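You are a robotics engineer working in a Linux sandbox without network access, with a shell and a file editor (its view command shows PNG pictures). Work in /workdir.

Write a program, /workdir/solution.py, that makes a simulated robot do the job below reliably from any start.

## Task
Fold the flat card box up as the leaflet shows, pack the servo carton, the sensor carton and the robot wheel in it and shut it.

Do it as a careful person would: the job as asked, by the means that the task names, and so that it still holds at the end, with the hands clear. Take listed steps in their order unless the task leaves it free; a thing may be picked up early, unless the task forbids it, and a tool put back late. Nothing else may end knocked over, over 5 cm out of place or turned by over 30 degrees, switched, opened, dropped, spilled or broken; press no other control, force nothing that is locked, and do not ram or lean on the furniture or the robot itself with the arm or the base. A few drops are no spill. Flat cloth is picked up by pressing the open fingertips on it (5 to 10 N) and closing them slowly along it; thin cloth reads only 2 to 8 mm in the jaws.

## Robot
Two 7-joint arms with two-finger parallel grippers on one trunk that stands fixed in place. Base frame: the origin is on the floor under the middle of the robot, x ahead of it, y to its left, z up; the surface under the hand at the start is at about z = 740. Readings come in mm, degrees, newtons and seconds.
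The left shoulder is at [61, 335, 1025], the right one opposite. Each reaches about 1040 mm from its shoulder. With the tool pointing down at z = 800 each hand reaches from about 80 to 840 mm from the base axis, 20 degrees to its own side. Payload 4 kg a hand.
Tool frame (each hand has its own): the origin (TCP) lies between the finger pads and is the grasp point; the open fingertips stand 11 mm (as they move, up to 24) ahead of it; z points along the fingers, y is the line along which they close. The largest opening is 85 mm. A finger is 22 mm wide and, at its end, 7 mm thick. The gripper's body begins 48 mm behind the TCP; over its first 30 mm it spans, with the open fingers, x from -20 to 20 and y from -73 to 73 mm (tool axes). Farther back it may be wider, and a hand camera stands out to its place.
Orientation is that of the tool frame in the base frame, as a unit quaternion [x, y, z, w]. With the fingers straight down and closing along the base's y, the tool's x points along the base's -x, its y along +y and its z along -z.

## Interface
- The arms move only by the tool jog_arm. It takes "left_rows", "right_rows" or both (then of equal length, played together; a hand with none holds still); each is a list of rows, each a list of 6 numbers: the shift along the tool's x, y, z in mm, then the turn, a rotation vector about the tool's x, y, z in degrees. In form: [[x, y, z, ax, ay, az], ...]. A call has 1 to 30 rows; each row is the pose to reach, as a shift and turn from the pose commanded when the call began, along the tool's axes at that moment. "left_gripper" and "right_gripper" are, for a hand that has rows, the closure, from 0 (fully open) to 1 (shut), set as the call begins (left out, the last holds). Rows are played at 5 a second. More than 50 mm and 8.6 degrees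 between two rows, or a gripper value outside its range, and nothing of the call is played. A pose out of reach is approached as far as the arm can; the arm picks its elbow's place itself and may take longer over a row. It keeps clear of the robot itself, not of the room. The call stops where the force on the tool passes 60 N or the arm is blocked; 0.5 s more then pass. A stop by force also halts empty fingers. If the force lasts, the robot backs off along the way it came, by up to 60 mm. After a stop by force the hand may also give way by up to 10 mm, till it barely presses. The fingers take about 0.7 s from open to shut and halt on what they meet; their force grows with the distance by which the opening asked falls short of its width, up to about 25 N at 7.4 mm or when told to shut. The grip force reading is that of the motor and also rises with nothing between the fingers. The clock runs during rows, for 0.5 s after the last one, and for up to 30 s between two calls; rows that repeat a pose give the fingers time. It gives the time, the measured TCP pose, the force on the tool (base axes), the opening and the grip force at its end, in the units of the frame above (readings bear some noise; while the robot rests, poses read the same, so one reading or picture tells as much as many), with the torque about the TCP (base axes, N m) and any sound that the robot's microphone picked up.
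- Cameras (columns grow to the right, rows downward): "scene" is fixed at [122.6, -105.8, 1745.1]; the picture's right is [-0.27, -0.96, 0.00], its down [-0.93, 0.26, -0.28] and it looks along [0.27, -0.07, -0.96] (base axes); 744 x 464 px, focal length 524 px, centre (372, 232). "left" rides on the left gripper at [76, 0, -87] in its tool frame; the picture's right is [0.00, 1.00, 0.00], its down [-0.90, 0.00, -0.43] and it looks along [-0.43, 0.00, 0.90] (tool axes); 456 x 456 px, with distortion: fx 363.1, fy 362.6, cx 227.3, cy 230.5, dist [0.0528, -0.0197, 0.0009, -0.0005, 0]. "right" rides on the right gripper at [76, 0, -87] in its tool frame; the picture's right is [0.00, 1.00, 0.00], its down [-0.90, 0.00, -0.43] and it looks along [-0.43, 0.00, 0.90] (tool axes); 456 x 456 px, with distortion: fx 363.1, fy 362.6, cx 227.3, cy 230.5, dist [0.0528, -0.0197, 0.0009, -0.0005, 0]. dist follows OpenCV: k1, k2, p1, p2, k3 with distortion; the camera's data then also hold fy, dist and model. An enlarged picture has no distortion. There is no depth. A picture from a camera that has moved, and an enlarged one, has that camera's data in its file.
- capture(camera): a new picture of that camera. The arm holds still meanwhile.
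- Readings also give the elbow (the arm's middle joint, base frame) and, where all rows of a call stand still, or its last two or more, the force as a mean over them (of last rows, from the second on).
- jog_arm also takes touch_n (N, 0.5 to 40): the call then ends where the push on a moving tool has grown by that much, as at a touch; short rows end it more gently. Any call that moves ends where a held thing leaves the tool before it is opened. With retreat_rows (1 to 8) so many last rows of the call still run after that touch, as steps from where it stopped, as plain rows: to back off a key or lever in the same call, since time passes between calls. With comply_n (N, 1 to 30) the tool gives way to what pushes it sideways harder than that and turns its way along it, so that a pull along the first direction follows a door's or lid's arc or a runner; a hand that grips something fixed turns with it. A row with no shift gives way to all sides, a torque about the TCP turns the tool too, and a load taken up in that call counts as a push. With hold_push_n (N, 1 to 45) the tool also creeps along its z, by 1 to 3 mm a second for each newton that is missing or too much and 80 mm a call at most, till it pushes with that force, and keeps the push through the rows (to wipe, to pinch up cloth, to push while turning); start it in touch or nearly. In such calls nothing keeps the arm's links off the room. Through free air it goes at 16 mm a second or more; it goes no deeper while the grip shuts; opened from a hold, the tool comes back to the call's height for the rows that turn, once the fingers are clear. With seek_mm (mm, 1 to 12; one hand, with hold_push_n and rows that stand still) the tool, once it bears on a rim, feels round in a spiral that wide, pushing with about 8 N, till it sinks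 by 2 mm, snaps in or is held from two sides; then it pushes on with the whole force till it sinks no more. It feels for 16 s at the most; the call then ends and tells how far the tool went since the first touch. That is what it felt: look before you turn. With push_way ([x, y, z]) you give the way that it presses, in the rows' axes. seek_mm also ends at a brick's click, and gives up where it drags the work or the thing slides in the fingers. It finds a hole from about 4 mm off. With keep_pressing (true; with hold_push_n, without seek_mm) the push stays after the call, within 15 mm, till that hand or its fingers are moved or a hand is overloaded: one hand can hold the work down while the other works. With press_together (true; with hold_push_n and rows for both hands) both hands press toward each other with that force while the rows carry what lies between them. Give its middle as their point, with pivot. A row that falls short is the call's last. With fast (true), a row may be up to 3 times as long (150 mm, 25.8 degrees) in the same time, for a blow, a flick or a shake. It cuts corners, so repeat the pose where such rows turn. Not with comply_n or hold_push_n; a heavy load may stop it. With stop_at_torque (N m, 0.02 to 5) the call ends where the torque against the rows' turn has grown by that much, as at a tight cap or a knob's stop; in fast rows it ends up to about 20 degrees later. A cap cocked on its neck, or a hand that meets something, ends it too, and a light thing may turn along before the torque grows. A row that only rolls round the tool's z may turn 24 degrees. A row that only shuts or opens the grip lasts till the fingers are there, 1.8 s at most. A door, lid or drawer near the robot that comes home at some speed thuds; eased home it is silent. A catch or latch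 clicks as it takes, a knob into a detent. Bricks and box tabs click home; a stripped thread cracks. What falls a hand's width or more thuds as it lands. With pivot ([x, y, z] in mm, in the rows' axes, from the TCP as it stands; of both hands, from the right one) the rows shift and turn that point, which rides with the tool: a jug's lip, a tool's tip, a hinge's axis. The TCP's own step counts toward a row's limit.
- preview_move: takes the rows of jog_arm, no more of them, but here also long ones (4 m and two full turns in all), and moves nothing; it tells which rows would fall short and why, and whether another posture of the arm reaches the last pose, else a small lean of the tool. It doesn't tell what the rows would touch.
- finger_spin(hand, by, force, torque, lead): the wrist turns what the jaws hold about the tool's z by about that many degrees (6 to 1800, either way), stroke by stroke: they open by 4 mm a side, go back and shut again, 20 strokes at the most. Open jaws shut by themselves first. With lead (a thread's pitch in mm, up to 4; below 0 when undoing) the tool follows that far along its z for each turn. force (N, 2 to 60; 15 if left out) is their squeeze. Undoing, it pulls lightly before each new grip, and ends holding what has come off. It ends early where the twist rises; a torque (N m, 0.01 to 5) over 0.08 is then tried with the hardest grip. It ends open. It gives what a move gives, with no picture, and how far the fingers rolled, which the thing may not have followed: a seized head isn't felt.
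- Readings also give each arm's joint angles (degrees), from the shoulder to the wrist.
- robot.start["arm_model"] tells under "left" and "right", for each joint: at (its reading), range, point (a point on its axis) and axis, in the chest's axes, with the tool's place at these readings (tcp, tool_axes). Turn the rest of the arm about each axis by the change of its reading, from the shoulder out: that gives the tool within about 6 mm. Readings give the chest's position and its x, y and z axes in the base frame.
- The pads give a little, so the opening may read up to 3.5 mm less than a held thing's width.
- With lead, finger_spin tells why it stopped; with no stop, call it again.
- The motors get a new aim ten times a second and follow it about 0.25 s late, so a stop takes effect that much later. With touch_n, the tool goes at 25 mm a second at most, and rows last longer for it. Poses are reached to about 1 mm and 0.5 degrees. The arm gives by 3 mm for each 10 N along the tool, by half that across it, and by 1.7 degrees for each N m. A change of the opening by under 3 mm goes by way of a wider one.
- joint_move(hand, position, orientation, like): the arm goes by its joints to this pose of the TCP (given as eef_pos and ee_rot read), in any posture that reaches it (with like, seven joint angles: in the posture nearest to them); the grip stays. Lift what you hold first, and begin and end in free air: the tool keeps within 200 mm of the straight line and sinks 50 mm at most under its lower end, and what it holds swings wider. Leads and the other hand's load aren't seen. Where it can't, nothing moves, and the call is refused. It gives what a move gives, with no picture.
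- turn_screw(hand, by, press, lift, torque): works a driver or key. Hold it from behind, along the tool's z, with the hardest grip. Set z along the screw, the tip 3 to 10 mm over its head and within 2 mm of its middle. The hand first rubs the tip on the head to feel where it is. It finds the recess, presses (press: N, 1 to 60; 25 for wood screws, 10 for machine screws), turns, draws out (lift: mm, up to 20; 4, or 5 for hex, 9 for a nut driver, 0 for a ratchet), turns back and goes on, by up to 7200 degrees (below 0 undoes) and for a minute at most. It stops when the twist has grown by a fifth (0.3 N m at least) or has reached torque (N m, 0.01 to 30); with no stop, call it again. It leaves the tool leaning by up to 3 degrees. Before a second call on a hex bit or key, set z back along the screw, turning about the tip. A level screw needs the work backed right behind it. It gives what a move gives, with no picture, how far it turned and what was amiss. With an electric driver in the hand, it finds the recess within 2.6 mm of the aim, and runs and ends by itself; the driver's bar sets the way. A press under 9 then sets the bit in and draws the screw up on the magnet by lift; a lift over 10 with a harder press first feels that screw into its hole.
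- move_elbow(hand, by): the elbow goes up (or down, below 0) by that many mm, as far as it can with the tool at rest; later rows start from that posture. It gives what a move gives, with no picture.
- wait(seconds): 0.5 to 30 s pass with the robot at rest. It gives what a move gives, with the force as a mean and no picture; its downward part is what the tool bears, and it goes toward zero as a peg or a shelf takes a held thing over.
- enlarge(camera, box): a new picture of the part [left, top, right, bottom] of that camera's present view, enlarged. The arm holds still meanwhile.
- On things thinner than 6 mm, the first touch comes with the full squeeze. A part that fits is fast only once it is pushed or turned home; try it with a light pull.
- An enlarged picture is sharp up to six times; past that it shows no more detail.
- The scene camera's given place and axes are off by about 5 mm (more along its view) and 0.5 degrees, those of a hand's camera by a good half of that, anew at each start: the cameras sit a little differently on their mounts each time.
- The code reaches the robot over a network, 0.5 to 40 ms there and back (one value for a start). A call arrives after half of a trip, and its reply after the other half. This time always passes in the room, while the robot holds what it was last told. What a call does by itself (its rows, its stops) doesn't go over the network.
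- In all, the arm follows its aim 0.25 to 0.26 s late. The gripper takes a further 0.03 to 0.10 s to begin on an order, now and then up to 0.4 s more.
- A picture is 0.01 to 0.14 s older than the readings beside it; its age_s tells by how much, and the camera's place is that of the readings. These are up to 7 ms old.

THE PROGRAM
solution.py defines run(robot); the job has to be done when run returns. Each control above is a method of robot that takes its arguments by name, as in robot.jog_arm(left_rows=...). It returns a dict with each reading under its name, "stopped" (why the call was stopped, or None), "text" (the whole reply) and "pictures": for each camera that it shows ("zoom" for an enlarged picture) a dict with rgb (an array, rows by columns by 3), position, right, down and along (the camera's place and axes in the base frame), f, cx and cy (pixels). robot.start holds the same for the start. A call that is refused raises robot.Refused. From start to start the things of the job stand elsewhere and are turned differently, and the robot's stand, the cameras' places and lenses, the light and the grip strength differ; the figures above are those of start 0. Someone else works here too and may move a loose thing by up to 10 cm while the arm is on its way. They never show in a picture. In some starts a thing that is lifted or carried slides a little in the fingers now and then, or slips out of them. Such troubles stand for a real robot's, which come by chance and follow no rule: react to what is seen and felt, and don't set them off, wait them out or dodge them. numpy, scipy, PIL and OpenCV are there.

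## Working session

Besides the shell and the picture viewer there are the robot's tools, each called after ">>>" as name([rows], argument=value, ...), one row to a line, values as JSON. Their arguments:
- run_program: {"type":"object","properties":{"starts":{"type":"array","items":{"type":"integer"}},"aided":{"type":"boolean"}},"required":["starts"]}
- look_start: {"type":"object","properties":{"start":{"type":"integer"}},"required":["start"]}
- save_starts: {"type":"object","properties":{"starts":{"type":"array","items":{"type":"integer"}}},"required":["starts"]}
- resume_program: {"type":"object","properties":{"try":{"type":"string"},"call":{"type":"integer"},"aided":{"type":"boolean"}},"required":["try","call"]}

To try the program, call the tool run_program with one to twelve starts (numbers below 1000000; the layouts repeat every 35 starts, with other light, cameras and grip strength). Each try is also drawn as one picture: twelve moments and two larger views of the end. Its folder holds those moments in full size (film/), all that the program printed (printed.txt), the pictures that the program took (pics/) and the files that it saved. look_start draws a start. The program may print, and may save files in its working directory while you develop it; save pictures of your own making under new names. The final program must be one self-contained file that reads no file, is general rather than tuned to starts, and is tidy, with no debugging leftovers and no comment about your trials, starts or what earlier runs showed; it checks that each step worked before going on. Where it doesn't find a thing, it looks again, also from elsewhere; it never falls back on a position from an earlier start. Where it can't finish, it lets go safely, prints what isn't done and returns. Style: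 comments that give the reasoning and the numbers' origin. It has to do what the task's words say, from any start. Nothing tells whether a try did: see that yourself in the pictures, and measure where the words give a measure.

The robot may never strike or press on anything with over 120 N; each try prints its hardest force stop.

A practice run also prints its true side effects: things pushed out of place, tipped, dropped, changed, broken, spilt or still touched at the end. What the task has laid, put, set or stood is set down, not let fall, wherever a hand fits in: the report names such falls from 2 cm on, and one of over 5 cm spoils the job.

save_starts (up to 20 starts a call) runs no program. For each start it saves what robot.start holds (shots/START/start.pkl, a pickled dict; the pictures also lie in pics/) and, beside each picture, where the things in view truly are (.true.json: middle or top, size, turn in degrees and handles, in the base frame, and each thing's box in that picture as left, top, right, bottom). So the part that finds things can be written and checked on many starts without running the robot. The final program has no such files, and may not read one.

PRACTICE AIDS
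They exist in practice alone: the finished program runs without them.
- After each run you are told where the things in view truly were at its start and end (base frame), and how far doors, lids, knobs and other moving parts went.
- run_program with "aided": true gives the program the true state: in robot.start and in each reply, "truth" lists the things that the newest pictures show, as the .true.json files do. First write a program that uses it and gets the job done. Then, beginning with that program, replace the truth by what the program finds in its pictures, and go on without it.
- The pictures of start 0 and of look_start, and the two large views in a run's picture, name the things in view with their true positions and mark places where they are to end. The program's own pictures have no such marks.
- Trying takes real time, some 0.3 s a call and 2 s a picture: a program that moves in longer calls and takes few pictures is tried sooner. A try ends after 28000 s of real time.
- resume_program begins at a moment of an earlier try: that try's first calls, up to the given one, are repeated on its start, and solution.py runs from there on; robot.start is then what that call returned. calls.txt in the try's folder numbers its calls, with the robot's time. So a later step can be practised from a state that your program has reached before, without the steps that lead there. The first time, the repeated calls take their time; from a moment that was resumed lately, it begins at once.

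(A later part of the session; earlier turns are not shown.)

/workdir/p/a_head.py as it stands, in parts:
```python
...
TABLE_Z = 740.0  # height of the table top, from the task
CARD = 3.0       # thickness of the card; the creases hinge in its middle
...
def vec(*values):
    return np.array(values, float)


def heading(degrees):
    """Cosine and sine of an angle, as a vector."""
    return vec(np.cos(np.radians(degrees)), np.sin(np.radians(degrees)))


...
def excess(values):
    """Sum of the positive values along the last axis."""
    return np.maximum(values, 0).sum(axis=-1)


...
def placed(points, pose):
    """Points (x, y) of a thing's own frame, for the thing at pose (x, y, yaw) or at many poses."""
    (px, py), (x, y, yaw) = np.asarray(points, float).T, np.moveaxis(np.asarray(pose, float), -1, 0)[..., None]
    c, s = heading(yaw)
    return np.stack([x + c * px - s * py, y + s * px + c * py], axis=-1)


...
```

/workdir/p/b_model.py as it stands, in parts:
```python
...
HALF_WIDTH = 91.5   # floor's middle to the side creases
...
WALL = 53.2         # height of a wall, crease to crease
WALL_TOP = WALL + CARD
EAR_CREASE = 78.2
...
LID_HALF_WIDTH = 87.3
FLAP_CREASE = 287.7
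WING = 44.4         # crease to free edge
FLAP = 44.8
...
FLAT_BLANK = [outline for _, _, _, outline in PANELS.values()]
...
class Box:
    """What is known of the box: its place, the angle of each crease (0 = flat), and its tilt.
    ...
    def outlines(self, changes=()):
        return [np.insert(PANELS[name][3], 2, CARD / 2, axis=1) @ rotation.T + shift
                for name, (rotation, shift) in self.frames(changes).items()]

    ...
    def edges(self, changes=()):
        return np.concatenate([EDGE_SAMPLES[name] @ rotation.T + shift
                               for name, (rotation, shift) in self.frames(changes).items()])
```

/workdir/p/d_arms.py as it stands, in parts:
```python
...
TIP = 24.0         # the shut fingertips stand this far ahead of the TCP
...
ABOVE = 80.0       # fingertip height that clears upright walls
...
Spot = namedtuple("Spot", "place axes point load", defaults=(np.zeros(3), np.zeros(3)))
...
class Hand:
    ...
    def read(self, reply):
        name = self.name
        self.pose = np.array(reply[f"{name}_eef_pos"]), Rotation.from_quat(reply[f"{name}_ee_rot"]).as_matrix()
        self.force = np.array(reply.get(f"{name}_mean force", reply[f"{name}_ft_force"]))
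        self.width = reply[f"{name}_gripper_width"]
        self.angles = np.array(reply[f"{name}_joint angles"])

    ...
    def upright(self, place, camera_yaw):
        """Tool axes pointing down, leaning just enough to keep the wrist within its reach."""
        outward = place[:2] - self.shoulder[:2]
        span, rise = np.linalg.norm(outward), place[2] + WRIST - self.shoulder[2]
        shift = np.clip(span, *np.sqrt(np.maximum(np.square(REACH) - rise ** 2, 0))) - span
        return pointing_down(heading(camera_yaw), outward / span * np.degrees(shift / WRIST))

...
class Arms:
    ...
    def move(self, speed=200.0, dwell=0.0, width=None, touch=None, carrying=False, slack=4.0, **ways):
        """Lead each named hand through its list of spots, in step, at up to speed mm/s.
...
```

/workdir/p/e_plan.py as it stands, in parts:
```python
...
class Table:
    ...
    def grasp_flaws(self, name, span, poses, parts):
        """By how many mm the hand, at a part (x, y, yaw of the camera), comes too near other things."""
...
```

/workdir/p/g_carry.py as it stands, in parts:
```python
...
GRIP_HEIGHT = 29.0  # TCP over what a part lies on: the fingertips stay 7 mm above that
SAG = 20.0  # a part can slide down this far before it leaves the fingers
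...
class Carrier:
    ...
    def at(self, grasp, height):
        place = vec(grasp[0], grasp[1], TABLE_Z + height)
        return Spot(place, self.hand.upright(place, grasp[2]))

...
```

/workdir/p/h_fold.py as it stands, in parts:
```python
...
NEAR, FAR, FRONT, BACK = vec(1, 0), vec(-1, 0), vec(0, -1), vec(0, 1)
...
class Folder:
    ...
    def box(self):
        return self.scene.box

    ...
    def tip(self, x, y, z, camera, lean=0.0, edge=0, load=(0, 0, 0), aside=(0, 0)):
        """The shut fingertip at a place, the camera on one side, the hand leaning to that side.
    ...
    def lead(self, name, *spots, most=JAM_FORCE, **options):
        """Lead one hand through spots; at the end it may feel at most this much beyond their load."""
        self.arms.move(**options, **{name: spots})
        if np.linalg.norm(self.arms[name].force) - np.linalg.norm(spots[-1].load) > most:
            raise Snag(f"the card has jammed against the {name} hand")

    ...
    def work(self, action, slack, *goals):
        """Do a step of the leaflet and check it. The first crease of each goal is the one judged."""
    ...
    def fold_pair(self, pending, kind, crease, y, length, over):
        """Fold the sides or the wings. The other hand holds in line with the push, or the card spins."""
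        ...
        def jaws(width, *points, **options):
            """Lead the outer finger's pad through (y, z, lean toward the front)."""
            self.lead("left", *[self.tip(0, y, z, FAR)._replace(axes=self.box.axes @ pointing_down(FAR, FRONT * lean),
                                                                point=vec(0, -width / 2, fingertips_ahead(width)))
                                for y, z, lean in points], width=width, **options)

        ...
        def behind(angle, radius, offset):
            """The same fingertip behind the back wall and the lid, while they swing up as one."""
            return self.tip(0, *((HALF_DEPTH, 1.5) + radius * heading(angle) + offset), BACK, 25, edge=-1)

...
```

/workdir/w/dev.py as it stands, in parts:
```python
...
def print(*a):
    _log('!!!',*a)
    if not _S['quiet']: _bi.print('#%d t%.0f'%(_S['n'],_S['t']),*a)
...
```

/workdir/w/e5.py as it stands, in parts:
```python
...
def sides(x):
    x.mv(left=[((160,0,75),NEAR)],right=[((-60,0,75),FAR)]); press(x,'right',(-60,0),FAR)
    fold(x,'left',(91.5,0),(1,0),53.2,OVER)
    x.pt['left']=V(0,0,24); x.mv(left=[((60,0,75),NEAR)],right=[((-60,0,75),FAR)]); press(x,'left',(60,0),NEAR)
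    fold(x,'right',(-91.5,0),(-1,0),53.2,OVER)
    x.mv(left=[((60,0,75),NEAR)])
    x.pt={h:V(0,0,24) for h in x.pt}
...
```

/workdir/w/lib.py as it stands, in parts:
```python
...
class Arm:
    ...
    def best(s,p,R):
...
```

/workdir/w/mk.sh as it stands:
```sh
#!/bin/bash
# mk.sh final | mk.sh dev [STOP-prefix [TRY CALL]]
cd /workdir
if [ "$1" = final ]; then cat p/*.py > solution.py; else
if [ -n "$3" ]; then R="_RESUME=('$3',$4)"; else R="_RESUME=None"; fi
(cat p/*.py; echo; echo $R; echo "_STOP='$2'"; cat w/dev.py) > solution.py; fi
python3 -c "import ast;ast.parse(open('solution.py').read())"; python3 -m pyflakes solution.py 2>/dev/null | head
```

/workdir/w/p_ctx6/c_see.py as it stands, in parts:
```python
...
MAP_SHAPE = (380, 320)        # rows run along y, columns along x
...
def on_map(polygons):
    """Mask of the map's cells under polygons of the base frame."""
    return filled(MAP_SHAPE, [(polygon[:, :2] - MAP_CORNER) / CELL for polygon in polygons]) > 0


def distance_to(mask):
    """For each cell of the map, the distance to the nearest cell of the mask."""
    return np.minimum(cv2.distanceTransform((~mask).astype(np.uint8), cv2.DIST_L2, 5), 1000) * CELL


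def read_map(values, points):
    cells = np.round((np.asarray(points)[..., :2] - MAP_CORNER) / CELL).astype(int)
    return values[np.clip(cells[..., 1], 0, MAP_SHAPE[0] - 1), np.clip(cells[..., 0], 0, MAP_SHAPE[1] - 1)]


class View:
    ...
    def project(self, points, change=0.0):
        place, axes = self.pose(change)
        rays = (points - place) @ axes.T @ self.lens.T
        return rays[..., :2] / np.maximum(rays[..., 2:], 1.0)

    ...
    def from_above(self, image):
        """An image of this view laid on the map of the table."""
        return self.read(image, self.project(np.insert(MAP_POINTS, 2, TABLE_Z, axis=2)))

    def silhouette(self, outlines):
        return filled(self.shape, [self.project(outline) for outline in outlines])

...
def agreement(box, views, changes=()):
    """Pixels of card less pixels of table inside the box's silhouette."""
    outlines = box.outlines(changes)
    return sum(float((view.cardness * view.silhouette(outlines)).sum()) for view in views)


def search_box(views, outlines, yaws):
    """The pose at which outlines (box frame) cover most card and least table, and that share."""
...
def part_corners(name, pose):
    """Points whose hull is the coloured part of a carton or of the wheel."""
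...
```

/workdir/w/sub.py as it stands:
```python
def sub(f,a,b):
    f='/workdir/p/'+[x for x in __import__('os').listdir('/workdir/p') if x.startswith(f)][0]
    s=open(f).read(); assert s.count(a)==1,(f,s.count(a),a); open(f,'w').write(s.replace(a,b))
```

```bash
cd /workdir && python3 - <<'E'
import sys; sys.path.insert(0,'w')
from sub import sub
sub('f','''                    # Card hidden against card shows no difference; a little weight then favours the goal.
                    box.state.update(stages[max(stages, key=lambda share: agreement(box, views, stages[share]) + 150 * share)])
''','''                    # Card against a card-coloured ground shows no difference, so the goal is favoured,
                    # by about half of the pixels that the smallest panel covers.
                    share = max(stages, key=lambda share: agreement(box, views, stages[share]) + 600 * share)
                    box.state.update(stages[share])
''')
E
cat w/ld.py; time python3 w/tl.py "051*" 8 2>&1 | cut -c1-200
```

```text
import sys,pickle,glob
exec(''.join(open(f).read() for f in sorted(glob.glob('/workdir/p/*.py'))))
np.set_printoptions(precision=1,suppress=True,linewidth=200)
def tape(run): return pickle.load(open(glob.glob(f'/workdir/runs/{run}*/tape.pkl')[0],'rb'))
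def pic(log,n):
    k=log[n-1][1]['camera']; return log[n-1][2]['pictures'][k],k
def view(log,n): p,c=pic(log,n); return View(p,c,np.zeros(6))
def show(log,ns,f='/workdir/w/m.png',cols=4,masks=False):
    ims=[]
    for n in ns:
        im=np.ascontiguousarray(pic(log,n)[0]['rgb'][...,::-1]).copy(); cv2.putText(im,str(n),(5,20),0,0.6,(0,0,255),2); ims.append(im)
        if masks:
            v=view(log,n); m=np.zeros_like(im); m[v.table]=(60,110,60); m[v.card]=(70,130,160)
            for k,c in zip(PARTS,((255,80,0),(0,0,255),(0,255,255))): m[v.tints[k]>.2]=np.array(c)//2; m[v.tints[k]>1]=c
            ims.append(m)
    cols=min(cols,len(ims))
    while len(ims)%cols: ims.append(ims[0]*0)
    cv2.imwrite(f,np.vstack([np.hstack(ims[i:i+cols]) for i in range(0,len(ims),cols)]))
   051_start35 197 [ 0.7 -0.1 -0.2] q1.00 near front ear 78/90
   051_start35 241 [0.2 0.8 0.2] q1.00 wall top 27/55 inner wall 62/31
051_start35 worst [1.1 0.8 0.4] min q 0.97
   051_start36 182 [0.4 0.7 0.3] q0.99 near front ear 59/89
   051_start36 252 [ 0.3  0.5 -0.6] q0.91 wall top 60/88
   051_start36 347 [0.2 3.8 0.4] q0.96
   051_start36 366 [0.3 3.9 0.4] q0.95
051_start36 worst [1.2 3.9 0.6] min q 0.91
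051_start38 worst [1.1 0.9 0.6] min q 0.83
   051_start39 225 [ 0.1 -0.4  0.5] q1.00 wall top 32/55 inner wall 57/31
051_start39 worst [0.7 1.1 0.7] min q 0.95
   051_start42 334 [-0.7 -2.3  0.3] q1.00
051_start42 worst [0.9 2.3 0.6] min q 0.93
   051_start43 335 [-0.3 -2.2 -0. ] q0.99
051_start43 worst [0.6 2.2 0.3] min q 0.94
051_start44 worst [0.7 1.2 0.6] min q 0.98
   051_start45 236 [ 0.3  0.3 -0.2] q1.00 wall top 28/56 inner wall 62/32
051_start45 worst [0.8 0.8 0.6] min q 0.99
051_start46 worst [1.2 1.1 0.5] min q 0.92
   051_start47 229 [-0.6  0.1 -0.1] q1.00 wall top 28/55 inner wall 63/33
051_start47 worst [0.9 0.8 0.5] min q 0.96
051_start48 worst [0.9 1.1 0.6] min q 0.98
051_start65 worst [1.3 1.  0.5] min q 0.90
real	0m30.833s
user	0m30.981s
sys	0m0.568s
```

```bash
cd /workdir && awk 'length>120{print FILENAME":"FNR": "length": "$0}' p/*.py; python3 -m pyflakes --version; grep -n "near front ear\|nfe" runs/051_start36/log.txt | sed -n 1,12p | cut -c1-220
```

```text
p/c_see.py:64: 121:         border = lit & (cv2.dilate(self.card.astype(np.uint8), near) & cv2.dilate(self.table.astype(np.uint8), near) > 0)
p/c_see.py:149: 123:             return np.concatenate([(view.project(points[found], remount.get(view.camera, 0.0)) * normal).sum(axis=1) - goal
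p/c_see.py:204: 134:     masks = [cv2.morphologyEx((tint > level).astype(np.uint8), cv2.MORPH_CLOSE, np.ones((7, 7), np.uint8)) for level in (1, 0.5, 0.2)]
p/c_see.py:207: 128:     for contour in [contour for mask in masks for contour in cv2.findContours(mask, cv2.RETR_LIST, cv2.CHAIN_APPROX_SIMPLE)[0]]:
p/d_arms.py:47: 122:         self.model_tool = np.array(model["tcp"]) + chest, Rotation.from_matrix(np.array(model["tool_axes"]).T).as_matrix()
p/d_arms.py:72: 122:         return place, rotation @ self.model_tool[1], np.vstack([np.cross(hinges, place - pivots).T, np.transpose(hinges)])
p/e_plan.py:52: 130:         _, labels, stats, _ = cv2.connectedComponentsWithStats(cv2.morphologyEx(green, cv2.MORPH_OPEN, np.ones((3, 3), np.uint8)))
p/e_plan.py:58: 124:         foreign = cv2.morphologyEx(((self.inside > 20) & ~bare).astype(np.uint8), cv2.MORPH_OPEN, np.ones((3, 3), np.uint8))
p/e_plan.py:76: 135:             span = np.hypot(np.linalg.norm(placed(wrists[:, :2], poses) - shoulder[:2], axis=-1), TABLE_Z + wrists[:, 2] - shoulder[2])
p/e_plan.py:82: 133:         poses = np.stack(np.meshgrid(np.arange(320, 580, 6.0), np.arange(-60, 90, 6.0), np.arange(140, 221, 4.0)), -1).reshape(-1, 3)
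p/e_plan.py:138: 127:         return distance_to(cv2.morphologyEx(on_map(outlines).astype(np.uint8), cv2.MORPH_CLOSE, np.ones((5, 5), np.uint8)) > 0)
p/e_plan.py:145: 121:         flaws = excess(12 - read_map(np.minimum(walls, others), placed(np.concatenate([jaws, jaws * (1, 0.75)]), poses)))
p/e_plan.py:182: 122:             flaws += np.minimum(*[self.grasp_flaws(name, width, poses + (0, 0, quarter), parts) for quarter in (90, -90)])
p/f_scene.py:82: 125:             pose, _ = search_box(views, [outline[:, :2] for outline in box.outlines()], known["yaw"] + np.arange(-60, 61, 3))
p/g_carry.py:82: 121:                               + [part_corners(other, pose) for other, pose in self.scene.parts.items() if other != name])
p/g_carry.py:85: 126:         self.arms.move(speed=160, carrying=True, left=[self.at(grasp, GRIP_HEIGHT + z) for grasp, z in zip(route, clearance)])
p/h_fold.py:108: 133:         path = [at(length - 6, 3), *[at(*(length * heading(angle) - (6, 10)), lean) for angle, lean in ((25, 2), (35, 5), (45, 10))],
p/h_fold.py:155: 127:             return {name: Spot(place, self.arms[name].upright(place + (0, 0, TIP), yaw), vec(0, 0, TIP), press * vec(*pull, 1))
p/h_fold.py:189: 124:         for folder, holder, way, side, end in (("left", "right", NEAR, "near", BACK), ("right", "left", FAR, "far", FRONT)):
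p/h_fold.py:202: 121:                   *[{f"{side} side": 90, f"{side} front ear": -35, f"{side} back ear": -35} for side in ("near", "far")])
p/h_fold.py:217: 125:                 above, clear, pushed = (self.tip(sx * x, -45, z, FRONT) for x, z in ((start, ABOVE), (start, 32), (end, 32)))
p/h_fold.py:229: 135:                 return self.tip(*(vec(sx * (HALF_WIDTH + CARD / 2), camera[1] * EAR_CREASE) + 38 * along + finger * normal), z, camera)
p/h_fold.py:252: 136:         self.work(action, 30, *[{f"{side} {end} ear": 88, f"{side} side": 80} for side in ("near", "far") for end in ("front", "back")])
p/h_fold.py:269: 132:                                                        in ((20, 2), (30, 5), (45, 10), (60, 10), (75, 10))], at(0, 93, 5), speed=40)
p/h_fold.py:271: 126:                 self.lead("left", *[at(*point) for point in ((-15, 91), (-32, 86), (-42, 76), (-48, 66), (-52, 56), (-54, 46),
p/h_fold.py:272: 136:                                                              (-54, 36), (-50, 26), (-51, 16), (-47, 6), (-42, 6))], speed=22, dwell=1.5)
p/h_fold.py:294: 121:                     jaws(35, (-79, 43, 20), (-79, 30, 17), (-79, 20, 10), (-80, 10, 4), (-81, 4, 0), speed=20, dwell=0.4)
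p/h_fold.py:325: 122:             self.arms.move(width=0, left=[self.tip(0, -100, 160, FRONT)], right=[self.tip(0, 112, 100, BACK, 35, edge=1)])
p/h_fold.py:329: 125:                 self.lead("left", *[at(tilt, -7) for tilt in (3, 8, 15, 22, 30, 40, 50, 60, 70, 80, 88, 92) if tilt > start],
p/h_fold.py:344: 129:             self.arms.move(width=0, left=[self.tip(0, 180, 170, FRONT)], right=[self.tip(0, FLAP_CREASE + FLAP + 16, 170, BACK)])
p/h_fold.py:381: 129:                 self.lead("right", *[behind(angle, 207, (-9, -14)) for angle in (26, 35, 45, 55, 65) if angle > start], speed=75)
p/h_fold.py:392: 135:             self.lead("left", self.tip(0, -72, WALL_TOP, FRONT), self.tip(0, -72, WALL_TOP, FRONT, load=(0, 0, 12)), speed=30, dwell=6)
106:#112 t226 bend<fold_pair L[62.7 -0.8 22. ] F[ 8.8 -6.  17.6] w0 nbe -46 ns 153 nfe -46
107:#113 t230 bend<fold_pair L[60.5 -0.7 17.4] F[ 5.  -3.8  9.5] w0 nbe -73 ns 159 nfe -73
108:#114 t233 bend<fold_pair L[133.5  -0.3  81.8] F[-0.1 -0.1  0.2] w0 nbe -38 ns 91 nfe -38
133:== look pose [ 393.2    1.5 -179.6] err [-0.2 -0.5  0.4] q 0.99 ns 91/91 nbe -39/-38 nfe -39/-38 fs 89/89 fbe -34/-34 ffe -34/-34
166:#172 t362 sweep_ears<fold_ears L[ 69.4 -44.7  22.5] F[-0.6 -0.2 -0.1] w0 ns 80 nfe 161
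167:#173 t364 sweep_ears<fold_ears L[  69.1 -111.8   80.7] F[-0.7 -0.3 -0.5] w0 nfe 89
177:== look pose [ 393.4    1.7 -179.7] err [-0.4 -0.7  0.3] q 0.99 ns 80/80 nbe 91/92 nfe 59/89 fs 80/79 fbe 91/92 ffe 85/90
195:== look pose [ 393.7    2.2 -179.8] err [-0.7 -0.2  0.2] q 0.99 ns 92/92 nbe 91/92 nfe 59/89 fs 91/90 fbe 91/92 ffe 85/90
211:#217 t435 roll_front<fold L[  0.8 -92.1  92. ] F[ 0.8 -1.3  1. ] w0 fw 86 iw 6 wt 6 nfe 90
214:#220 t448 roll_front<fold L[ -0.5 -51.3 111.9] F[-0.5  0.   0.2] w0 ffe 89 fw 51 iw 32 wt 55 nfe 89
221:== look pose [ 393.3    1.5 -179.7] err [-0.3 -0.5  0.3] q 0.98 fw 52/51 wt 27/55 iw 63/32 ns 92/91 nbe 91/92 nfe 59/89 fs 91/90 fbe 91/92 ffe 85/89
229:#235 t470 lock_front<fold L[ -0.  -61.6  61.1] F[-0.4 -2.1  0.1] w52 ffe 90 fw 90 nfe 90
python3.13: No module named pyflakes
```

```bash
cd /workdir && ls runs/051_start36 runs/051_start36/film; ls start0/pics; ls runs/051_start36/*.png runs/*.png 2>/dev/null | head
```

```text
runs/051_start36:
calls.txt
film
film.png
log.txt
looks.pkl
pics
printed.txt
solution.py
tape.pkl

runs/051_start36/film:
00_0s.png
01_57s.png
02_81s.png
03_128s.png
04_166s.png
05_217s.png
06_270s.png
07_343s.png
08_426s.png
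09_586s.png
10_724s.png
11_849s.png
000_left.json
000_left.png
000_right.json
000_right.png
000_scene.json
000_scene.png
runs/051_start36/film.png
```

View /workdir/runs/051_start36/film.png

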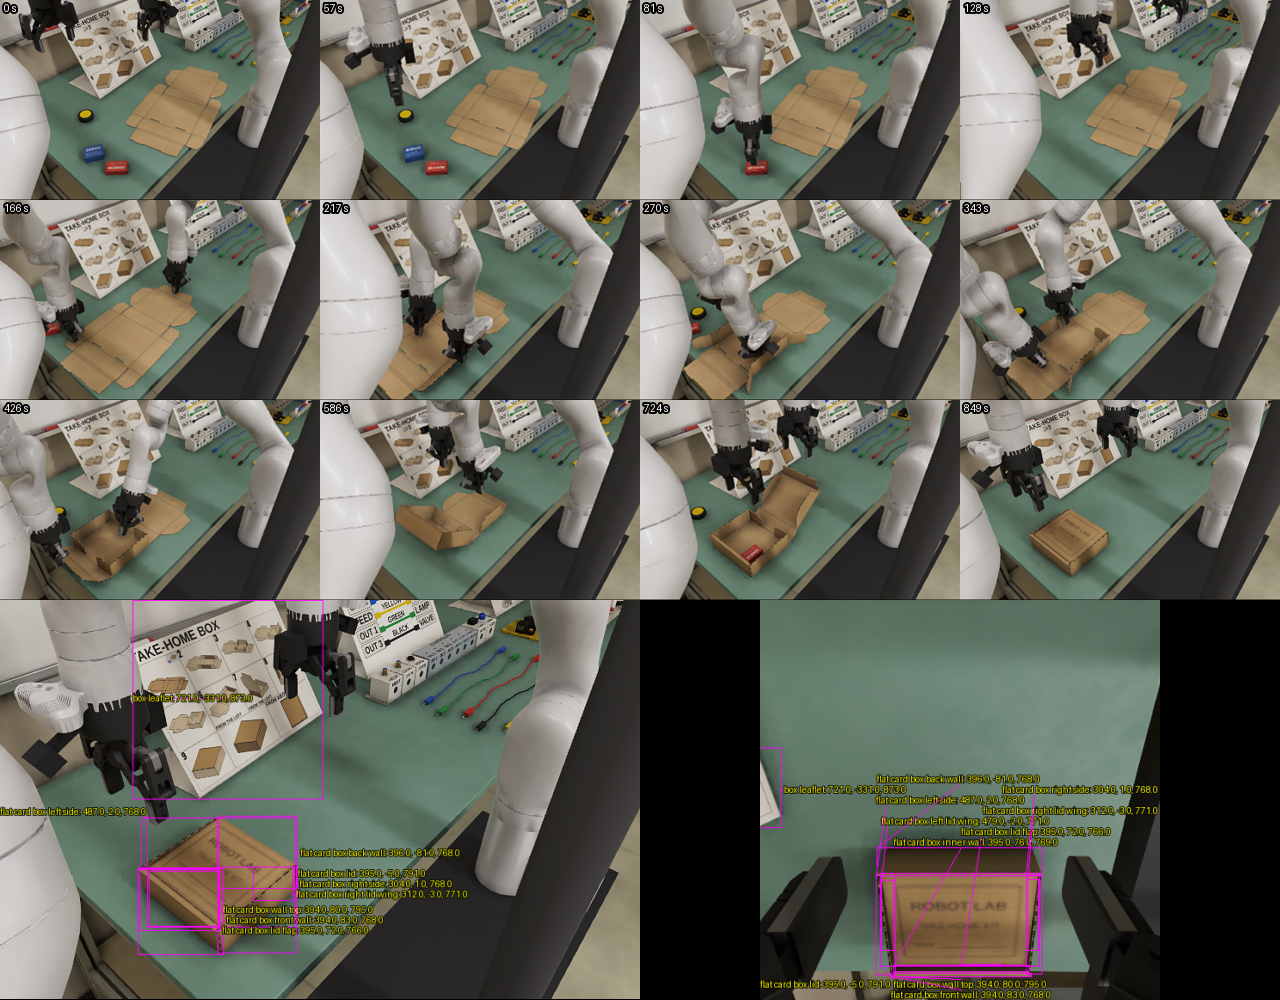

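```bash
cd /workdir && cp -r p w/p_ctx7 && python3 - <<'E'
import sys; sys.path.insert(0,'w')
from sub import sub
# ---- helpers
sub('a','''    return mask
''','''    return mask


def morphed(mask, operation, size):
    """A mask opened, closed, grown or shrunk by a square of this size."""
    return cv2.morphologyEx(mask.astype(np.uint8), operation, np.ones((size, size), np.uint8))
''')
sub('c','''        near = np.ones((5, 5), np.uint8)
        border = lit & (cv2.dilate(self.card.astype(np.uint8), near) & cv2.dilate(self.table.astype(np.uint8), near) > 0)
''','''        border = lit & (morphed(self.card, cv2.MORPH_DILATE, 5) & morphed(self.table, cv2.MORPH_DILATE, 5) > 0)
''')
sub('c','''            return np.concatenate([(view.project(points[found], remount.get(view.camera, 0.0)) * normal).sum(axis=1) - goal
                                   for view, found, normal, goal in pairs])
''','''            return np.concatenate([
                (view.project(points[found], remount.get(view.camera, 0.0)) * normal).sum(axis=1) - goal
                for view, found, normal, goal in pairs])
''')
sub('c','''    """Pixels of card less pixels of table inside the box's silhouette."""''',
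'''    """Pixels of card less pixels of background inside the box's silhouette."""''')
sub('c','''    masks = [cv2.morphologyEx((tint > level).astype(np.uint8), cv2.MORPH_CLOSE, np.ones((7, 7), np.uint8)) for level in (1, 0.5, 0.2)]
    ways = heading(np.arange(0, 360, 7.5))
    spots = []
    for contour in [contour for mask in masks for contour in cv2.findContours(mask, cv2.RETR_LIST, cv2.CHAIN_APPROX_SIMPLE)[0]]:
''','''    masks = [morphed(tint > level, cv2.MORPH_CLOSE, 7) for level in (1, 0.5, 0.2)]
    contours = [contour for mask in masks
                for contour in cv2.findContours(mask, cv2.RETR_LIST, cv2.CHAIN_APPROX_SIMPLE)[0]]
    ways = heading(np.arange(0, 360, 7.5))
    spots = []
    for contour in contours:
''')
sub('d','''        self.model_tool = np.array(model["tcp"]) + chest, Rotation.from_matrix(np.array(model["tool_axes"]).T).as_matrix()
''','''        self.model_place = np.array(model["tcp"]) + chest
        self.model_axes = Rotation.from_matrix(np.array(model["tool_axes"]).T).as_matrix()
''')
sub('d','''        place = rotation @ self.model_tool[0] + shift
        return place, rotation @ self.model_tool[1], np.vstack([np.cross(hinges, place - pivots).T, np.transpose(hinges)])
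''','''        place = rotation @ self.model_place + shift
        return place, rotation @ self.model_axes, np.hstack([np.cross(hinges, place - pivots), hinges]).T
''')
sub('e','''            free = view.table | cv2.dilate(view.silhouette(own), np.ones((13, 13), np.uint8))
            bare |= view.from_above(cv2.erode(free, np.ones((5, 5), np.uint8))) > 0.9
        _, labels, stats, _ = cv2.connectedComponentsWithStats(cv2.morphologyEx(green, cv2.MORPH_OPEN, np.ones((3, 3), np.uint8)))
''','''            free = view.table | morphed(view.silhouette(own), cv2.MORPH_DILATE, 13)
            bare |= view.from_above(morphed(free, cv2.MORPH_ERODE, 5)) > 0.9
        _, labels, stats, _ = cv2.connectedComponentsWithStats(morphed(green, cv2.MORPH_OPEN, 3))
''')
sub('e','''        green, bare = np.zeros(MAP_SHAPE, np.uint8), np.zeros(MAP_SHAPE, bool)
''','''        green, bare = np.zeros((2, *MAP_SHAPE), bool)
''')
sub('e','''        foreign = cv2.morphologyEx(((self.inside > 20) & ~bare).astype(np.uint8), cv2.MORPH_OPEN, np.ones((3, 3), np.uint8))
''','''        foreign = morphed((self.inside > 20) & ~bare, cv2.MORPH_OPEN, 3)
''')
sub('e','''            span = np.hypot(np.linalg.norm(placed(wrists[:, :2], poses) - shoulder[:2], axis=-1), TABLE_Z + wrists[:, 2] - shoulder[2])
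''','''            span = np.hypot(np.linalg.norm(placed(wrists[:, :2], poses) - shoulder[:2], axis=-1),
                            TABLE_Z + wrists[:, 2] - shoulder[2])
''')
sub('e','''        poses = np.stack(np.meshgrid(np.arange(320, 580, 6.0), np.arange(-60, 90, 6.0), np.arange(140, 221, 4.0)), -1).reshape(-1, 3)
''','''        grid = np.meshgrid(np.arange(320, 580, 6.0), np.arange(-60, 90, 6.0), np.arange(140, 221, 4.0))
        poses = np.stack(grid, axis=-1).reshape(-1, 3)
''')
sub('e','''        return distance_to(cv2.morphologyEx(on_map(outlines).astype(np.uint8), cv2.MORPH_CLOSE, np.ones((5, 5), np.uint8)) > 0)
''','''        return distance_to(morphed(on_map(outlines), cv2.MORPH_CLOSE, 5) > 0)
''')
sub('e','''        flaws = excess(12 - read_map(np.minimum(walls, others), placed(np.concatenate([jaws, jaws * (1, 0.75)]), poses)))
''','''        fingers = np.concatenate([jaws, jaws * (1, 0.75)])
        flaws = excess(12 - read_map(np.minimum(walls, others), placed(fingers, poses)))
''')
sub('e','''            flaws += np.minimum(*[self.grasp_flaws(name, width, poses + (0, 0, quarter), parts) for quarter in (90, -90)])
''','''            flaws += np.minimum(*[self.grasp_flaws(name, width, poses + (0, 0, spin), parts) for spin in (90, -90)])
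''')
sub('f','''            pose, _ = search_box(views, [outline[:, :2] for outline in box.outlines()], known["yaw"] + np.arange(-60, 61, 3))
''','''            pose = search_box(views, [outline[:, :2] for outline in box.outlines()],
                              known["yaw"] + np.arange(-60, 61, 3))
''')
sub('f','''Box(search_box(views, FLAT_BLANK, range(-180, 180, 3))[0])''','''Box(search_box(views, FLAT_BLANK, range(-180, 180, 3)))''')
sub('c','''cover most card and least table, and that share."""''','''cover most card and least table."""''')
sub('c','''    return best[1], best[0]
''','''    return best[1]
''')
sub('g','''        tops = np.concatenate([self.scene.box.edges()[:, 0]]
                              + [part_corners(other, pose) for other, pose in self.scene.parts.items() if other != name])
''','''        others = [part_corners(other, pose) for other, pose in self.scene.parts.items() if other != name]
        tops = np.concatenate([self.scene.box.edges()[:, 0], *others])
''')
sub('g','''        clearance = SAG + np.where(near, tops[:, 2] - TABLE_Z, CARD).max(axis=1)
        self.arms.move(speed=160, carrying=True, left=[self.at(grasp, GRIP_HEIGHT + z) for grasp, z in zip(route, clearance)])
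''','''        heights = GRIP_HEIGHT + SAG + np.where(near, tops[:, 2] - TABLE_Z, CARD).max(axis=1)
        self.arms.move(speed=160, carrying=True, left=list(map(self.at, route, heights)))
''')
sub('h','''        path = [at(length - 6, 3), *[at(*(length * heading(angle) - (6, 10)), lean) for angle, lean in ((25, 2), (35, 5), (45, 10))],
                at(0, 24, 10)]
''','''        path = [at(length - 6, 3),
                *[at(*(length * heading(angle) - (6, 10)), lean) for angle, lean in ((25, 2), (35, 5), (45, 10))],
                at(0, 24, 10)]
''')
sub('h','''            return {name: Spot(place, self.arms[name].upright(place + (0, 0, TIP), yaw), vec(0, 0, TIP), press * vec(*pull, 1))
                    for name, yaw, place, pull in zip(("left", "right"), (90, -90), places, drag)}
''','''            return {name: Spot(place, self.arms[name].upright(place + (0, 0, TIP), yaw),
                               point=vec(0, 0, TIP), load=press * vec(*pull, 1))
                    for name, yaw, place, pull in zip(("left", "right"), (90, -90), places, drag)}
''')
sub('h','''        for folder, holder, way, side, end in (("left", "right", NEAR, "near", BACK), ("right", "left", FAR, "far", FRONT)):
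''','''        for side, way, folder, holder, end in (("near", NEAR, "left", "right", BACK),
                                               ("far", FAR, "right", "left", FRONT)):
''')
sub('h','''        self.work(lambda pending: self.fold_pair(pending, "side", HALF_WIDTH, 0, WALL, 165), 20,
                  *[{f"{side} side": 90, f"{side} front ear": -35, f"{side} back ear": -35} for side in ("near", "far")])
''','''        goals = [{f"{side} side": 90, f"{side} front ear": -35, f"{side} back ear": -35} for side in ("near", "far")]
        self.work(lambda pending: self.fold_pair(pending, "side", HALF_WIDTH, 0, WALL, 165), 20, *goals)
''')
sub('h','''                above, clear, pushed = (self.tip(sx * x, -45, z, FRONT) for x, z in ((start, ABOVE), (start, 32), (end, 32)))
''','''                above, clear, pushed = (self.tip(sx * x, -45, z, FRONT)
                                        for x, z in ((start, ABOVE), (start, 32), (end, 32)))
''')
sub('h','''            def at(angle, z=22.0):
                c, s = heading(angle)
''','''            def at(angle, z=22.0):
                crease = vec(sx * (HALF_WIDTH + CARD / 2), camera[1] * EAR_CREASE)
                c, s = heading(angle)
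''')
sub('h','''self.tip(*(vec(sx * (HALF_WIDTH + CARD / 2), camera[1] * EAR_CREASE) + 38 * along + finger * normal), z, camera)''',
'''self.tip(*(crease + 38 * along + finger * normal), z, camera)''')
sub('h','''        self.work(action, 30, *[{f"{side} {end} ear": 88, f"{side} side": 80} for side in ("near", "far") for end in ("front", "back")])
''','''        # An ear that is halfway in is pushed home by the wall that comes up behind it.
        self.work(action, 45, *[{f"{side} {end} ear": 88, f"{side} side": 80}
                                for side in ("near", "far") for end in ("front", "back")])
''')
sub('h','''                self.lead("left", at(length - 6, 5), *[at(*(length * heading(angle) - (5, 15)), lean) for angle, lean
                                                       in ((20, 2), (30, 5), (45, 10), (60, 10), (75, 10))], at(0, 93, 5), speed=40)
                # This path stays on the inner wall as it swings down, until the tabs meet the floor.
                self.lead("left", *[at(*point) for point in ((-15, 91), (-32, 86), (-42, 76), (-48, 66), (-52, 56), (-54, 46),
                                                             (-54, 36), (-50, 26), (-51, 16), (-47, 6), (-42, 6))], speed=22, dwell=1.5)
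''','''                rise = [at(*(length * heading(angle) - (5, 15)), lean)
                        for angle, lean in ((20, 2), (30, 5), (45, 10), (60, 10), (75, 10))]
                self.lead("left", at(length - 6, 5), *rise, at(0, 93, 5), speed=40)
                # This path stays on the inner wall as it swings down, until the tabs meet the floor.
                roll = [(-15, 91), (-32, 86), (-42, 76), (-48, 66), (-52, 56), (-54, 46),
                        (-54, 36), (-50, 26), (-51, 16), (-47, 6), (-42, 6)]
                self.lead("left", *[at(*point) for point in roll], speed=22, dwell=1.5)
''')
sub('h','''                    jaws(35, (-79, 43, 20), (-79, 30, 17), (-79, 20, 10), (-80, 10, 4), (-81, 4, 0), speed=20, dwell=0.4)
''','''                    jaws(35, (-79, 43, 20), (-79, 30, 17), (-79, 20, 10), (-80, 10, 4), (-81, 4, 0),
                         speed=20, dwell=0.4)
''')
sub('h','''            self.arms.move(width=0, left=[self.tip(0, -100, 160, FRONT)], right=[self.tip(0, 112, 100, BACK, 35, edge=1)])
''','''            self.arms.move(width=0, left=[self.tip(0, -100, 160, FRONT)],
                           right=[self.tip(0, 112, 100, BACK, 35, edge=1)])
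''')
sub('h','''                self.lead("left", *[at(tilt, -7) for tilt in (3, 8, 15, 22, 30, 40, 50, 60, 70, 80, 88, 92) if tilt > start],
                          speed=60, dwell=1.5)
''','''                tilts = [tilt for tilt in (3, 8, 15, 22, 30, 40, 50, 60, 70, 80, 88, 92) if tilt > start]
                self.lead("left", *[at(tilt, -7) for tilt in tilts], speed=60, dwell=1.5)
''')
sub('h','''        # Bent flat they rest at 98 degrees, leaning in far enough to pass inside the sides.
        self.work(lambda pending: self.fold_pair(pending, "wing", LID_HALF_WIDTH, 215, WING, 180), 12,
                  {"near wing": 98}, {"far wing": 98}, {"back wall": 32, "tilt": 32})
''','''        # Bent to 168 degrees they rest at 95, leaning in just enough to pass inside the sides.
        self.work(lambda pending: self.fold_pair(pending, "wing", LID_HALF_WIDTH, 215, WING, 168), 12,
                  {"near wing": 98}, {"far wing": 98}, {"back wall": 32, "tilt": 32})
''')
sub('h','''            self.arms.move(width=0, left=[self.tip(0, 180, 170, FRONT)], right=[self.tip(0, FLAP_CREASE + FLAP + 16, 170, BACK)])
''','''            self.arms.move(width=0, left=[self.tip(0, 180, 170, FRONT)],
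                           right=[self.tip(0, FLAP_CREASE + FLAP + 16, 170, BACK)])
''')
sub('h','''                self.lead("right", *[behind(angle, 207, (-9, -14)) for angle in (26, 35, 45, 55, 65) if angle > start], speed=75)
''','''                angles = [angle for angle in (26, 35, 45, 55, 65) if angle > start]
                self.lead("right", *[behind(angle, 207, (-9, -14)) for angle in angles], speed=75)
''')
sub('h','''            self.lead("left", self.tip(0, -72, WALL_TOP, FRONT), self.tip(0, -72, WALL_TOP, FRONT, load=(0, 0, 12)), speed=30, dwell=6)
''','''            self.lead("left", *[self.tip(0, -72, WALL_TOP, FRONT, load=(0, 0, force)) for force in (0, 12)],
                      speed=30, dwell=6)
''')
E
awk 'length>120{print FILENAME":"FNR": "length": "$0}' p/*.py; w/mk.sh final; python3 w/tl.py "051_start3[56]" 8; cat w/replay.py
```

```text
   051_start35 197 [ 0.7 -0.1 -0.2] q1.00 near front ear 78/90
   051_start35 241 [0.2 0.8 0.2] q1.00 wall top 27/55 inner wall 62/31
051_start35 worst [1.1 0.8 0.4] min q 0.97
   051_start36 182 [0.4 0.7 0.3] q0.99 near front ear 59/89
   051_start36 252 [ 0.3  0.5 -0.6] q0.91 wall top 60/88
   051_start36 347 [0.2 3.8 0.4] q0.96
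   051_start36 366 [0.3 3.9 0.4] q0.95
051_start36 worst [1.2 3.9 0.6] min q 0.91
# replay RUN: run the present code offline against a tape, until the calls differ; writes looks.pkl beside it (if missing) and /tmp/rp/log.txt
import sys,os,glob,pickle,shutil
run_=os.path.basename(glob.glob(f'/workdir/runs/{sys.argv[1]}*')[0]); os.makedirs('/tmp/rp/'+run_,exist_ok=True); os.chdir('/tmp/rp/'+run_)
exec(''.join(open(f).read() for f in sorted(glob.glob('/workdir/p/*.py')))+"\n_RESUME=None\n_STOP=''\n"+open('/workdir/w/dev.py').read())
class Fake:
    class Refused(Exception): pass
    def __init__(s): s.start,s.log=pickle.load(open(f'/workdir/runs/{run_}/tape.pkl','rb')); s.i=0
    def __getattr__(s,name):
        def f(**k):
            if s.i>=len(s.log) or s.log[s.i][0]!=name: _bi.print('diverged at',s.i+1); raise SystemExit
            r=s.log[s.i][2]; s.i+=1
            if not isinstance(r,dict): raise s.Refused(r)
            return r
        return f
run(Fake())
if not os.path.exists(f'/workdir/runs/{run_}/looks.pkl'): shutil.copy('looks.pkl',f'/workdir/runs/{run_}/')
```

```bash
cd /workdir && python3 - <<'E'
import sys; sys.path.insert(0,'w')
from sub import sub
sub('h','''        # Bent to 168 degrees they rest at 95, leaning in just enough to pass inside the sides.
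''','''        # Bent to 168 degrees they rest at about 95. From 86 on they pass inside the sides.
''')
s=open('w/replay.py').read()
s=s.replace("            r=s.log[s.i][2]; s.i+=1\n","""            o=s.log[s.i][1]
            d=max([np.abs(np.array(k[a],float)-np.array(o[a],float)).max() if a in o and np.shape(k[a])==np.shape(o[a]) else 999 for a in k if not isinstance(k[a],str)],default=0)
            if d>0.5 and getattr(s,'c',0)<4: s.c=getattr(s,'c',0)+1; _bi.print('args differ at',s.i+1,name,round(d,1))
            r=s.log[s.i][2]; s.i+=1\n""")
open('w/replay.py','w').write(s)
E
for r in 051_start35 051_start43 051_start47; do echo $r; python3 w/replay.py $r | cut -c1-200; done
```

```text
051_start35
 exception occurred:

Traceback (most recent call last):
  File "<string>", line 1742, in run
  File "<string>", line 1638, in run
  File "<string>", line 1738, in persist
  File "<string>", line 1555, in persist
  File "<string>", line 1603, in fold
  File "<string>", line 1482, in fold_wings
  File "<string>", line 1277, in work
  File "<string>", line 1258, in inspect
  File "<string>", line 1178, in stand_by
  File "<string>", line 665, in hover
  File "<string>", line 658, in lift
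  File "<string>", line 618, in move
  File "<string>", line 628, in play
  File "<string>", line 572, in call
  File "<string>", line 1682, in f
  File "/workdir/w/replay.py", line 13, in f
    if d>0.5 and getattr(s,'c',0)<4: s.c=getattr(s,'c',0)+1; _bi.print('args differ at',s.i+1,name,round(d,1))
                 ^^^^^^^^^^^^^^^^^^
TypeError: '<' not supported between instances of 'function' and 'int'

051_start43
#57 t111 Trying to place the blank: stopped in row 1 (left hand): the held thing left the tool; the commanded pose is now the measured one.
 exception occurred:

Traceback (most recent call last):
  File "<string>", line 1742, in run
  File "<string>", line 1638, in run
  File "<string>", line 1738, in persist
  File "<string>", line 1555, in persist
  File "<string>", line 1603, in fold
  File "<string>", line 1478, in raise_back
  File "<string>", line 1277, in work
  File "<string>", line 1258, in inspect
  File "<string>", line 1178, in stand_by
  File "<string>", line 665, in hover
  File "<string>", line 658, in lift
  File "<string>", line 618, in move
  File "<string>", line 628, in play
  File "<string>", line 572, in call
  File "<string>", line 1682, in f
  File "/workdir/w/replay.py", line 13, in f
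    if d>0.5 and getattr(s,'c',0)<4: s.c=getattr(s,'c',0)+1; _bi.print('args differ at',s.i+1,name,round(d,1))
                 ^^^^^^^^^^^^^^^^^^
TypeError: '<' not supported between instances of 'function' and 'int'

051_start47
#40 t97 Trying to place the blank: the fingers missed the sensor carton.
 exception occurred:

Traceback (most recent call last):
  File "<string>", line 1742, in run
  File "<string>", line 1638, in run
  File "<string>", line 1738, in persist
  File "<string>", line 1555, in persist
  File "<string>", line 1603, in fold
  File "<string>", line 1482, in fold_wings
  File "<string>", line 1277, in work
  File "<string>", line 1258, in inspect
  File "<string>", line 1178, in stand_by
  File "<string>", line 665, in hover
  File "<string>", line 658, in lift
  File "<string>", line 618, in move
  File "<string>", line 628, in play
  File "<string>", line 572, in call
  File "<string>", line 1682, in f
  File "/workdir/w/replay.py", line 13, in f
    if d>0.5 and getattr(s,'c',0)<4: s.c=getattr(s,'c',0)+1; _bi.print('args differ at',s.i+1,name,round(d,1))
                 ^^^^^^^^^^^^^^^^^^
TypeError: '<' not supported between instances of 'function' and 'int'
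```

```bash
cd /workdir && sed -i "s/getattr(s,'c',0)/s.__dict__.get('c',0)/g" w/replay.py && for r in 051_start43; do echo $r; python3 w/replay.py $r | cut -c1-200; done; grep -n "== look" runs/051_start43/log.txt | cut -c1-200 | sed -n 6,16p;  grep -n "== look" /tmp/rp/051_start43/log.txt | cut -c1-200 | sed -n 6,16p
```

```text
051_start43
#57 t111 Trying to place the blank: stopped in row 1 (left hand): the held thing left the tool; the commanded pose is now the measured one.
args differ at 259 jog_arm 999
args differ at 286 jog_arm 6.7
args differ at 288 jog_arm 999
args differ at 303 jog_arm 6.7
#429 t815 The box is folded, packed and shut.
133:== look pose [394.4   7.2 178.7] err [ 0.5  0.8 -0.3] q 1.0 ns 92/91 nbe -39/-39 nfe -39/-39 fs 89/89 fbe -33/-33 ffe -33/-33
177:== look pose [393.8   7.3 178.8] err [ 0.2  0.7 -0.2] q 1.0 ns 81/80 nbe 92/91 nfe 91/90 fs 79/78 fbe 89/90 ffe 90/90
195:== look pose [393.6   7.4 178.9] err [ 0.4  0.6 -0.1] q 1.0 ns 93/92 nbe 92/91 nfe 91/90 fs 91/90 fbe 89/90 ffe 90/90
221:== look pose [393.6   7.1 179.1] err [0.4 0.9 0.1] q 1.0 fw 51/51 wt 28/55 iw 63/32 ns 93/91 nbe 92/91 nfe 91/90 fs 91/90 fbe 89/90 ffe 90/89
247:== look pose [393.7   6.5 179.1] err [0.3 1.5 0.1] q 1.0 fw 90/90 wt 89/93 iw 90/86 ns 93/91 nbe 92/91 nfe 91/90 fs 91/90 fbe 89/90 ffe 90/90
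264:== look pose [393.7   6.6 179.1] err [0.5 1.2 0.1] q 1.0 fw 90/90 wt 89/92 iw 90/87 bw 35/35 ns 93/91 nbe 92/90 nfe 91/90 fs 91/90 fbe 89/89 ffe 90/90 til 35/35
307:== look pose [393.6   6.6 179. ] err [ 0.7  1.2 -0. ] q 1.0 fw 90/90 wt 89/92 iw 90/87 bw 35/35 ns 93/91 nw 102/100 nbe 92/90 nfe 91/90 fs 91/90 fw 100/100 fbe 89/89 ffe 90/90 til 35/35
331:== look pose [393.4   5.7 179. ] err [ 0.8  2.1 -0. ] q 1.0 fw 90/90 wt 89/92 iw 90/87 bw 35/35 fla 69/68 ns 93/91 nw 102/100 nbe 92/90 nfe 91/90 fs 91/90 fw 100/100 fbe 89/89 ffe 90/90 til 34/35
339:== look pose [393.4   7.2 179.1] err [0.6 0.8 0.1] q 0.99 fw 90/90 wt 89/92 iw 90/87 bw 36/35 fla 69/68 ns 93/91 nw 102/100 nbe 92/90 nfe 91/90 fs 91/90 fw 100/100 fbe 89/89 ffe 90/90
342:== look pose [393.4   7.2 179.1] err [0.5 0.8 0.1] q 1.0 fw 90/90 wt 89/92 iw 90/87 bw 36/35 fla 69/68 ns 93/91 nw 102/100 nbe 92/90 nfe 91/90 fs 91/90 fw 100/100 fbe 89/89 ffe 90/90
360:== look pose [393.6   7.  179.1] err [0.4 1.  0.1] q 1.0 fw 90/90 wt 89/92 iw 90/87 bw 36/36 fla 69/68 ns 93/91 nw 102/100 nbe 92/90 nfe 91/90 fs 91/90 fw 100/100 fbe 89/89 ffe 90/90
133:== look pose [394.4   7.2 178.7] err [ 0.5  0.8 -0.3] q 1.0 ns 92/91 nbe -39/-39 nfe -39/-39 fs 89/89 fbe -33/-33 ffe -33/-33
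177:== look pose [393.8   7.3 178.8] err [ 0.2  0.7 -0.2] q 1.0 ns 81/80 nbe 92/91 nfe 91/90 fs 79/78 fbe 89/90 ffe 90/90
195:== look pose [393.6   7.4 178.9] err [ 0.4  0.6 -0.1] q 1.0 ns 93/92 nbe 92/91 nfe 91/90 fs 91/90 fbe 89/90 ffe 90/90
221:== look pose [393.6   7.1 179.1] err [0.4 0.9 0.1] q 1.0 fw 51/51 wt 28/55 iw 63/32 ns 93/91 nbe 92/91 nfe 91/90 fs 91/90 fbe 89/90 ffe 90/89
247:== look pose [393.7   6.5 179.1] err [0.3 1.5 0.1] q 1.0 fw 90/90 wt 89/93 iw 90/86 ns 93/91 nbe 92/91 nfe 91/90 fs 91/90 fbe 89/90 ffe 90/90
264:== look pose [393.7   6.6 179.1] err [0.5 1.2 0.1] q 1.0 fw 90/90 wt 89/92 iw 90/87 bw 35/35 ns 93/91 nbe 92/90 nfe 91/90 fs 91/90 fbe 89/89 ffe 90/90 til 35/35
307:== look pose [393.6   6.6 179. ] err [ 0.7  1.2 -0. ] q 1.0 fw 90/90 wt 89/92 iw 90/87 bw 35/35 ns 93/91 nw 102/100 nbe 92/90 nfe 91/90 fs 91/90 fw 100/100 fbe 89/89 ffe 90/90 til 35/35
331:== look pose [393.4   5.7 179. ] err [ 0.8  2.1 -0. ] q 1.0 fw 90/90 wt 89/92 iw 90/87 bw 35/35 fla 69/68 ns 93/91 nw 102/100 nbe 92/90 nfe 91/90 fs 91/90 fw 100/100 fbe 89/89 ffe 90/90 til 34/35
339:== look pose [393.4   7.2 179.1] err [0.5 0.8 0.1] q 0.99 fw 90/90 wt 89/92 iw 90/87 bw 36/35 fla 69/68 ns 93/91 nw 102/100 nbe 92/90 nfe 91/90 fs 91/90 fw 100/100 fbe 89/89 ffe 90/90
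342:== look pose [393.5   7.2 179.1] err [0.5 0.8 0.1] q 1.0 fw 90/90 wt 89/92 iw 90/87 bw 36/35 fla 69/68 ns 93/91 nw 102/100 nbe 92/90 nfe 91/90 fs 91/90 fw 100/100 fbe 89/89 ffe 90/90
360:== look pose [393.6   7.  179.1] err [0.4 1.  0.1] q 1.0 fw 90/90 wt 89/92 iw 90/87 bw 36/36 fla 69/68 ns 93/91 nw 102/100 nbe 92/90 nfe 91/90 fs 91/90 fw 100/100 fbe 89/89 ffe 90/90
```

```bash
cd /workdir && w/mk.sh dev
```

```text
(no output)
```

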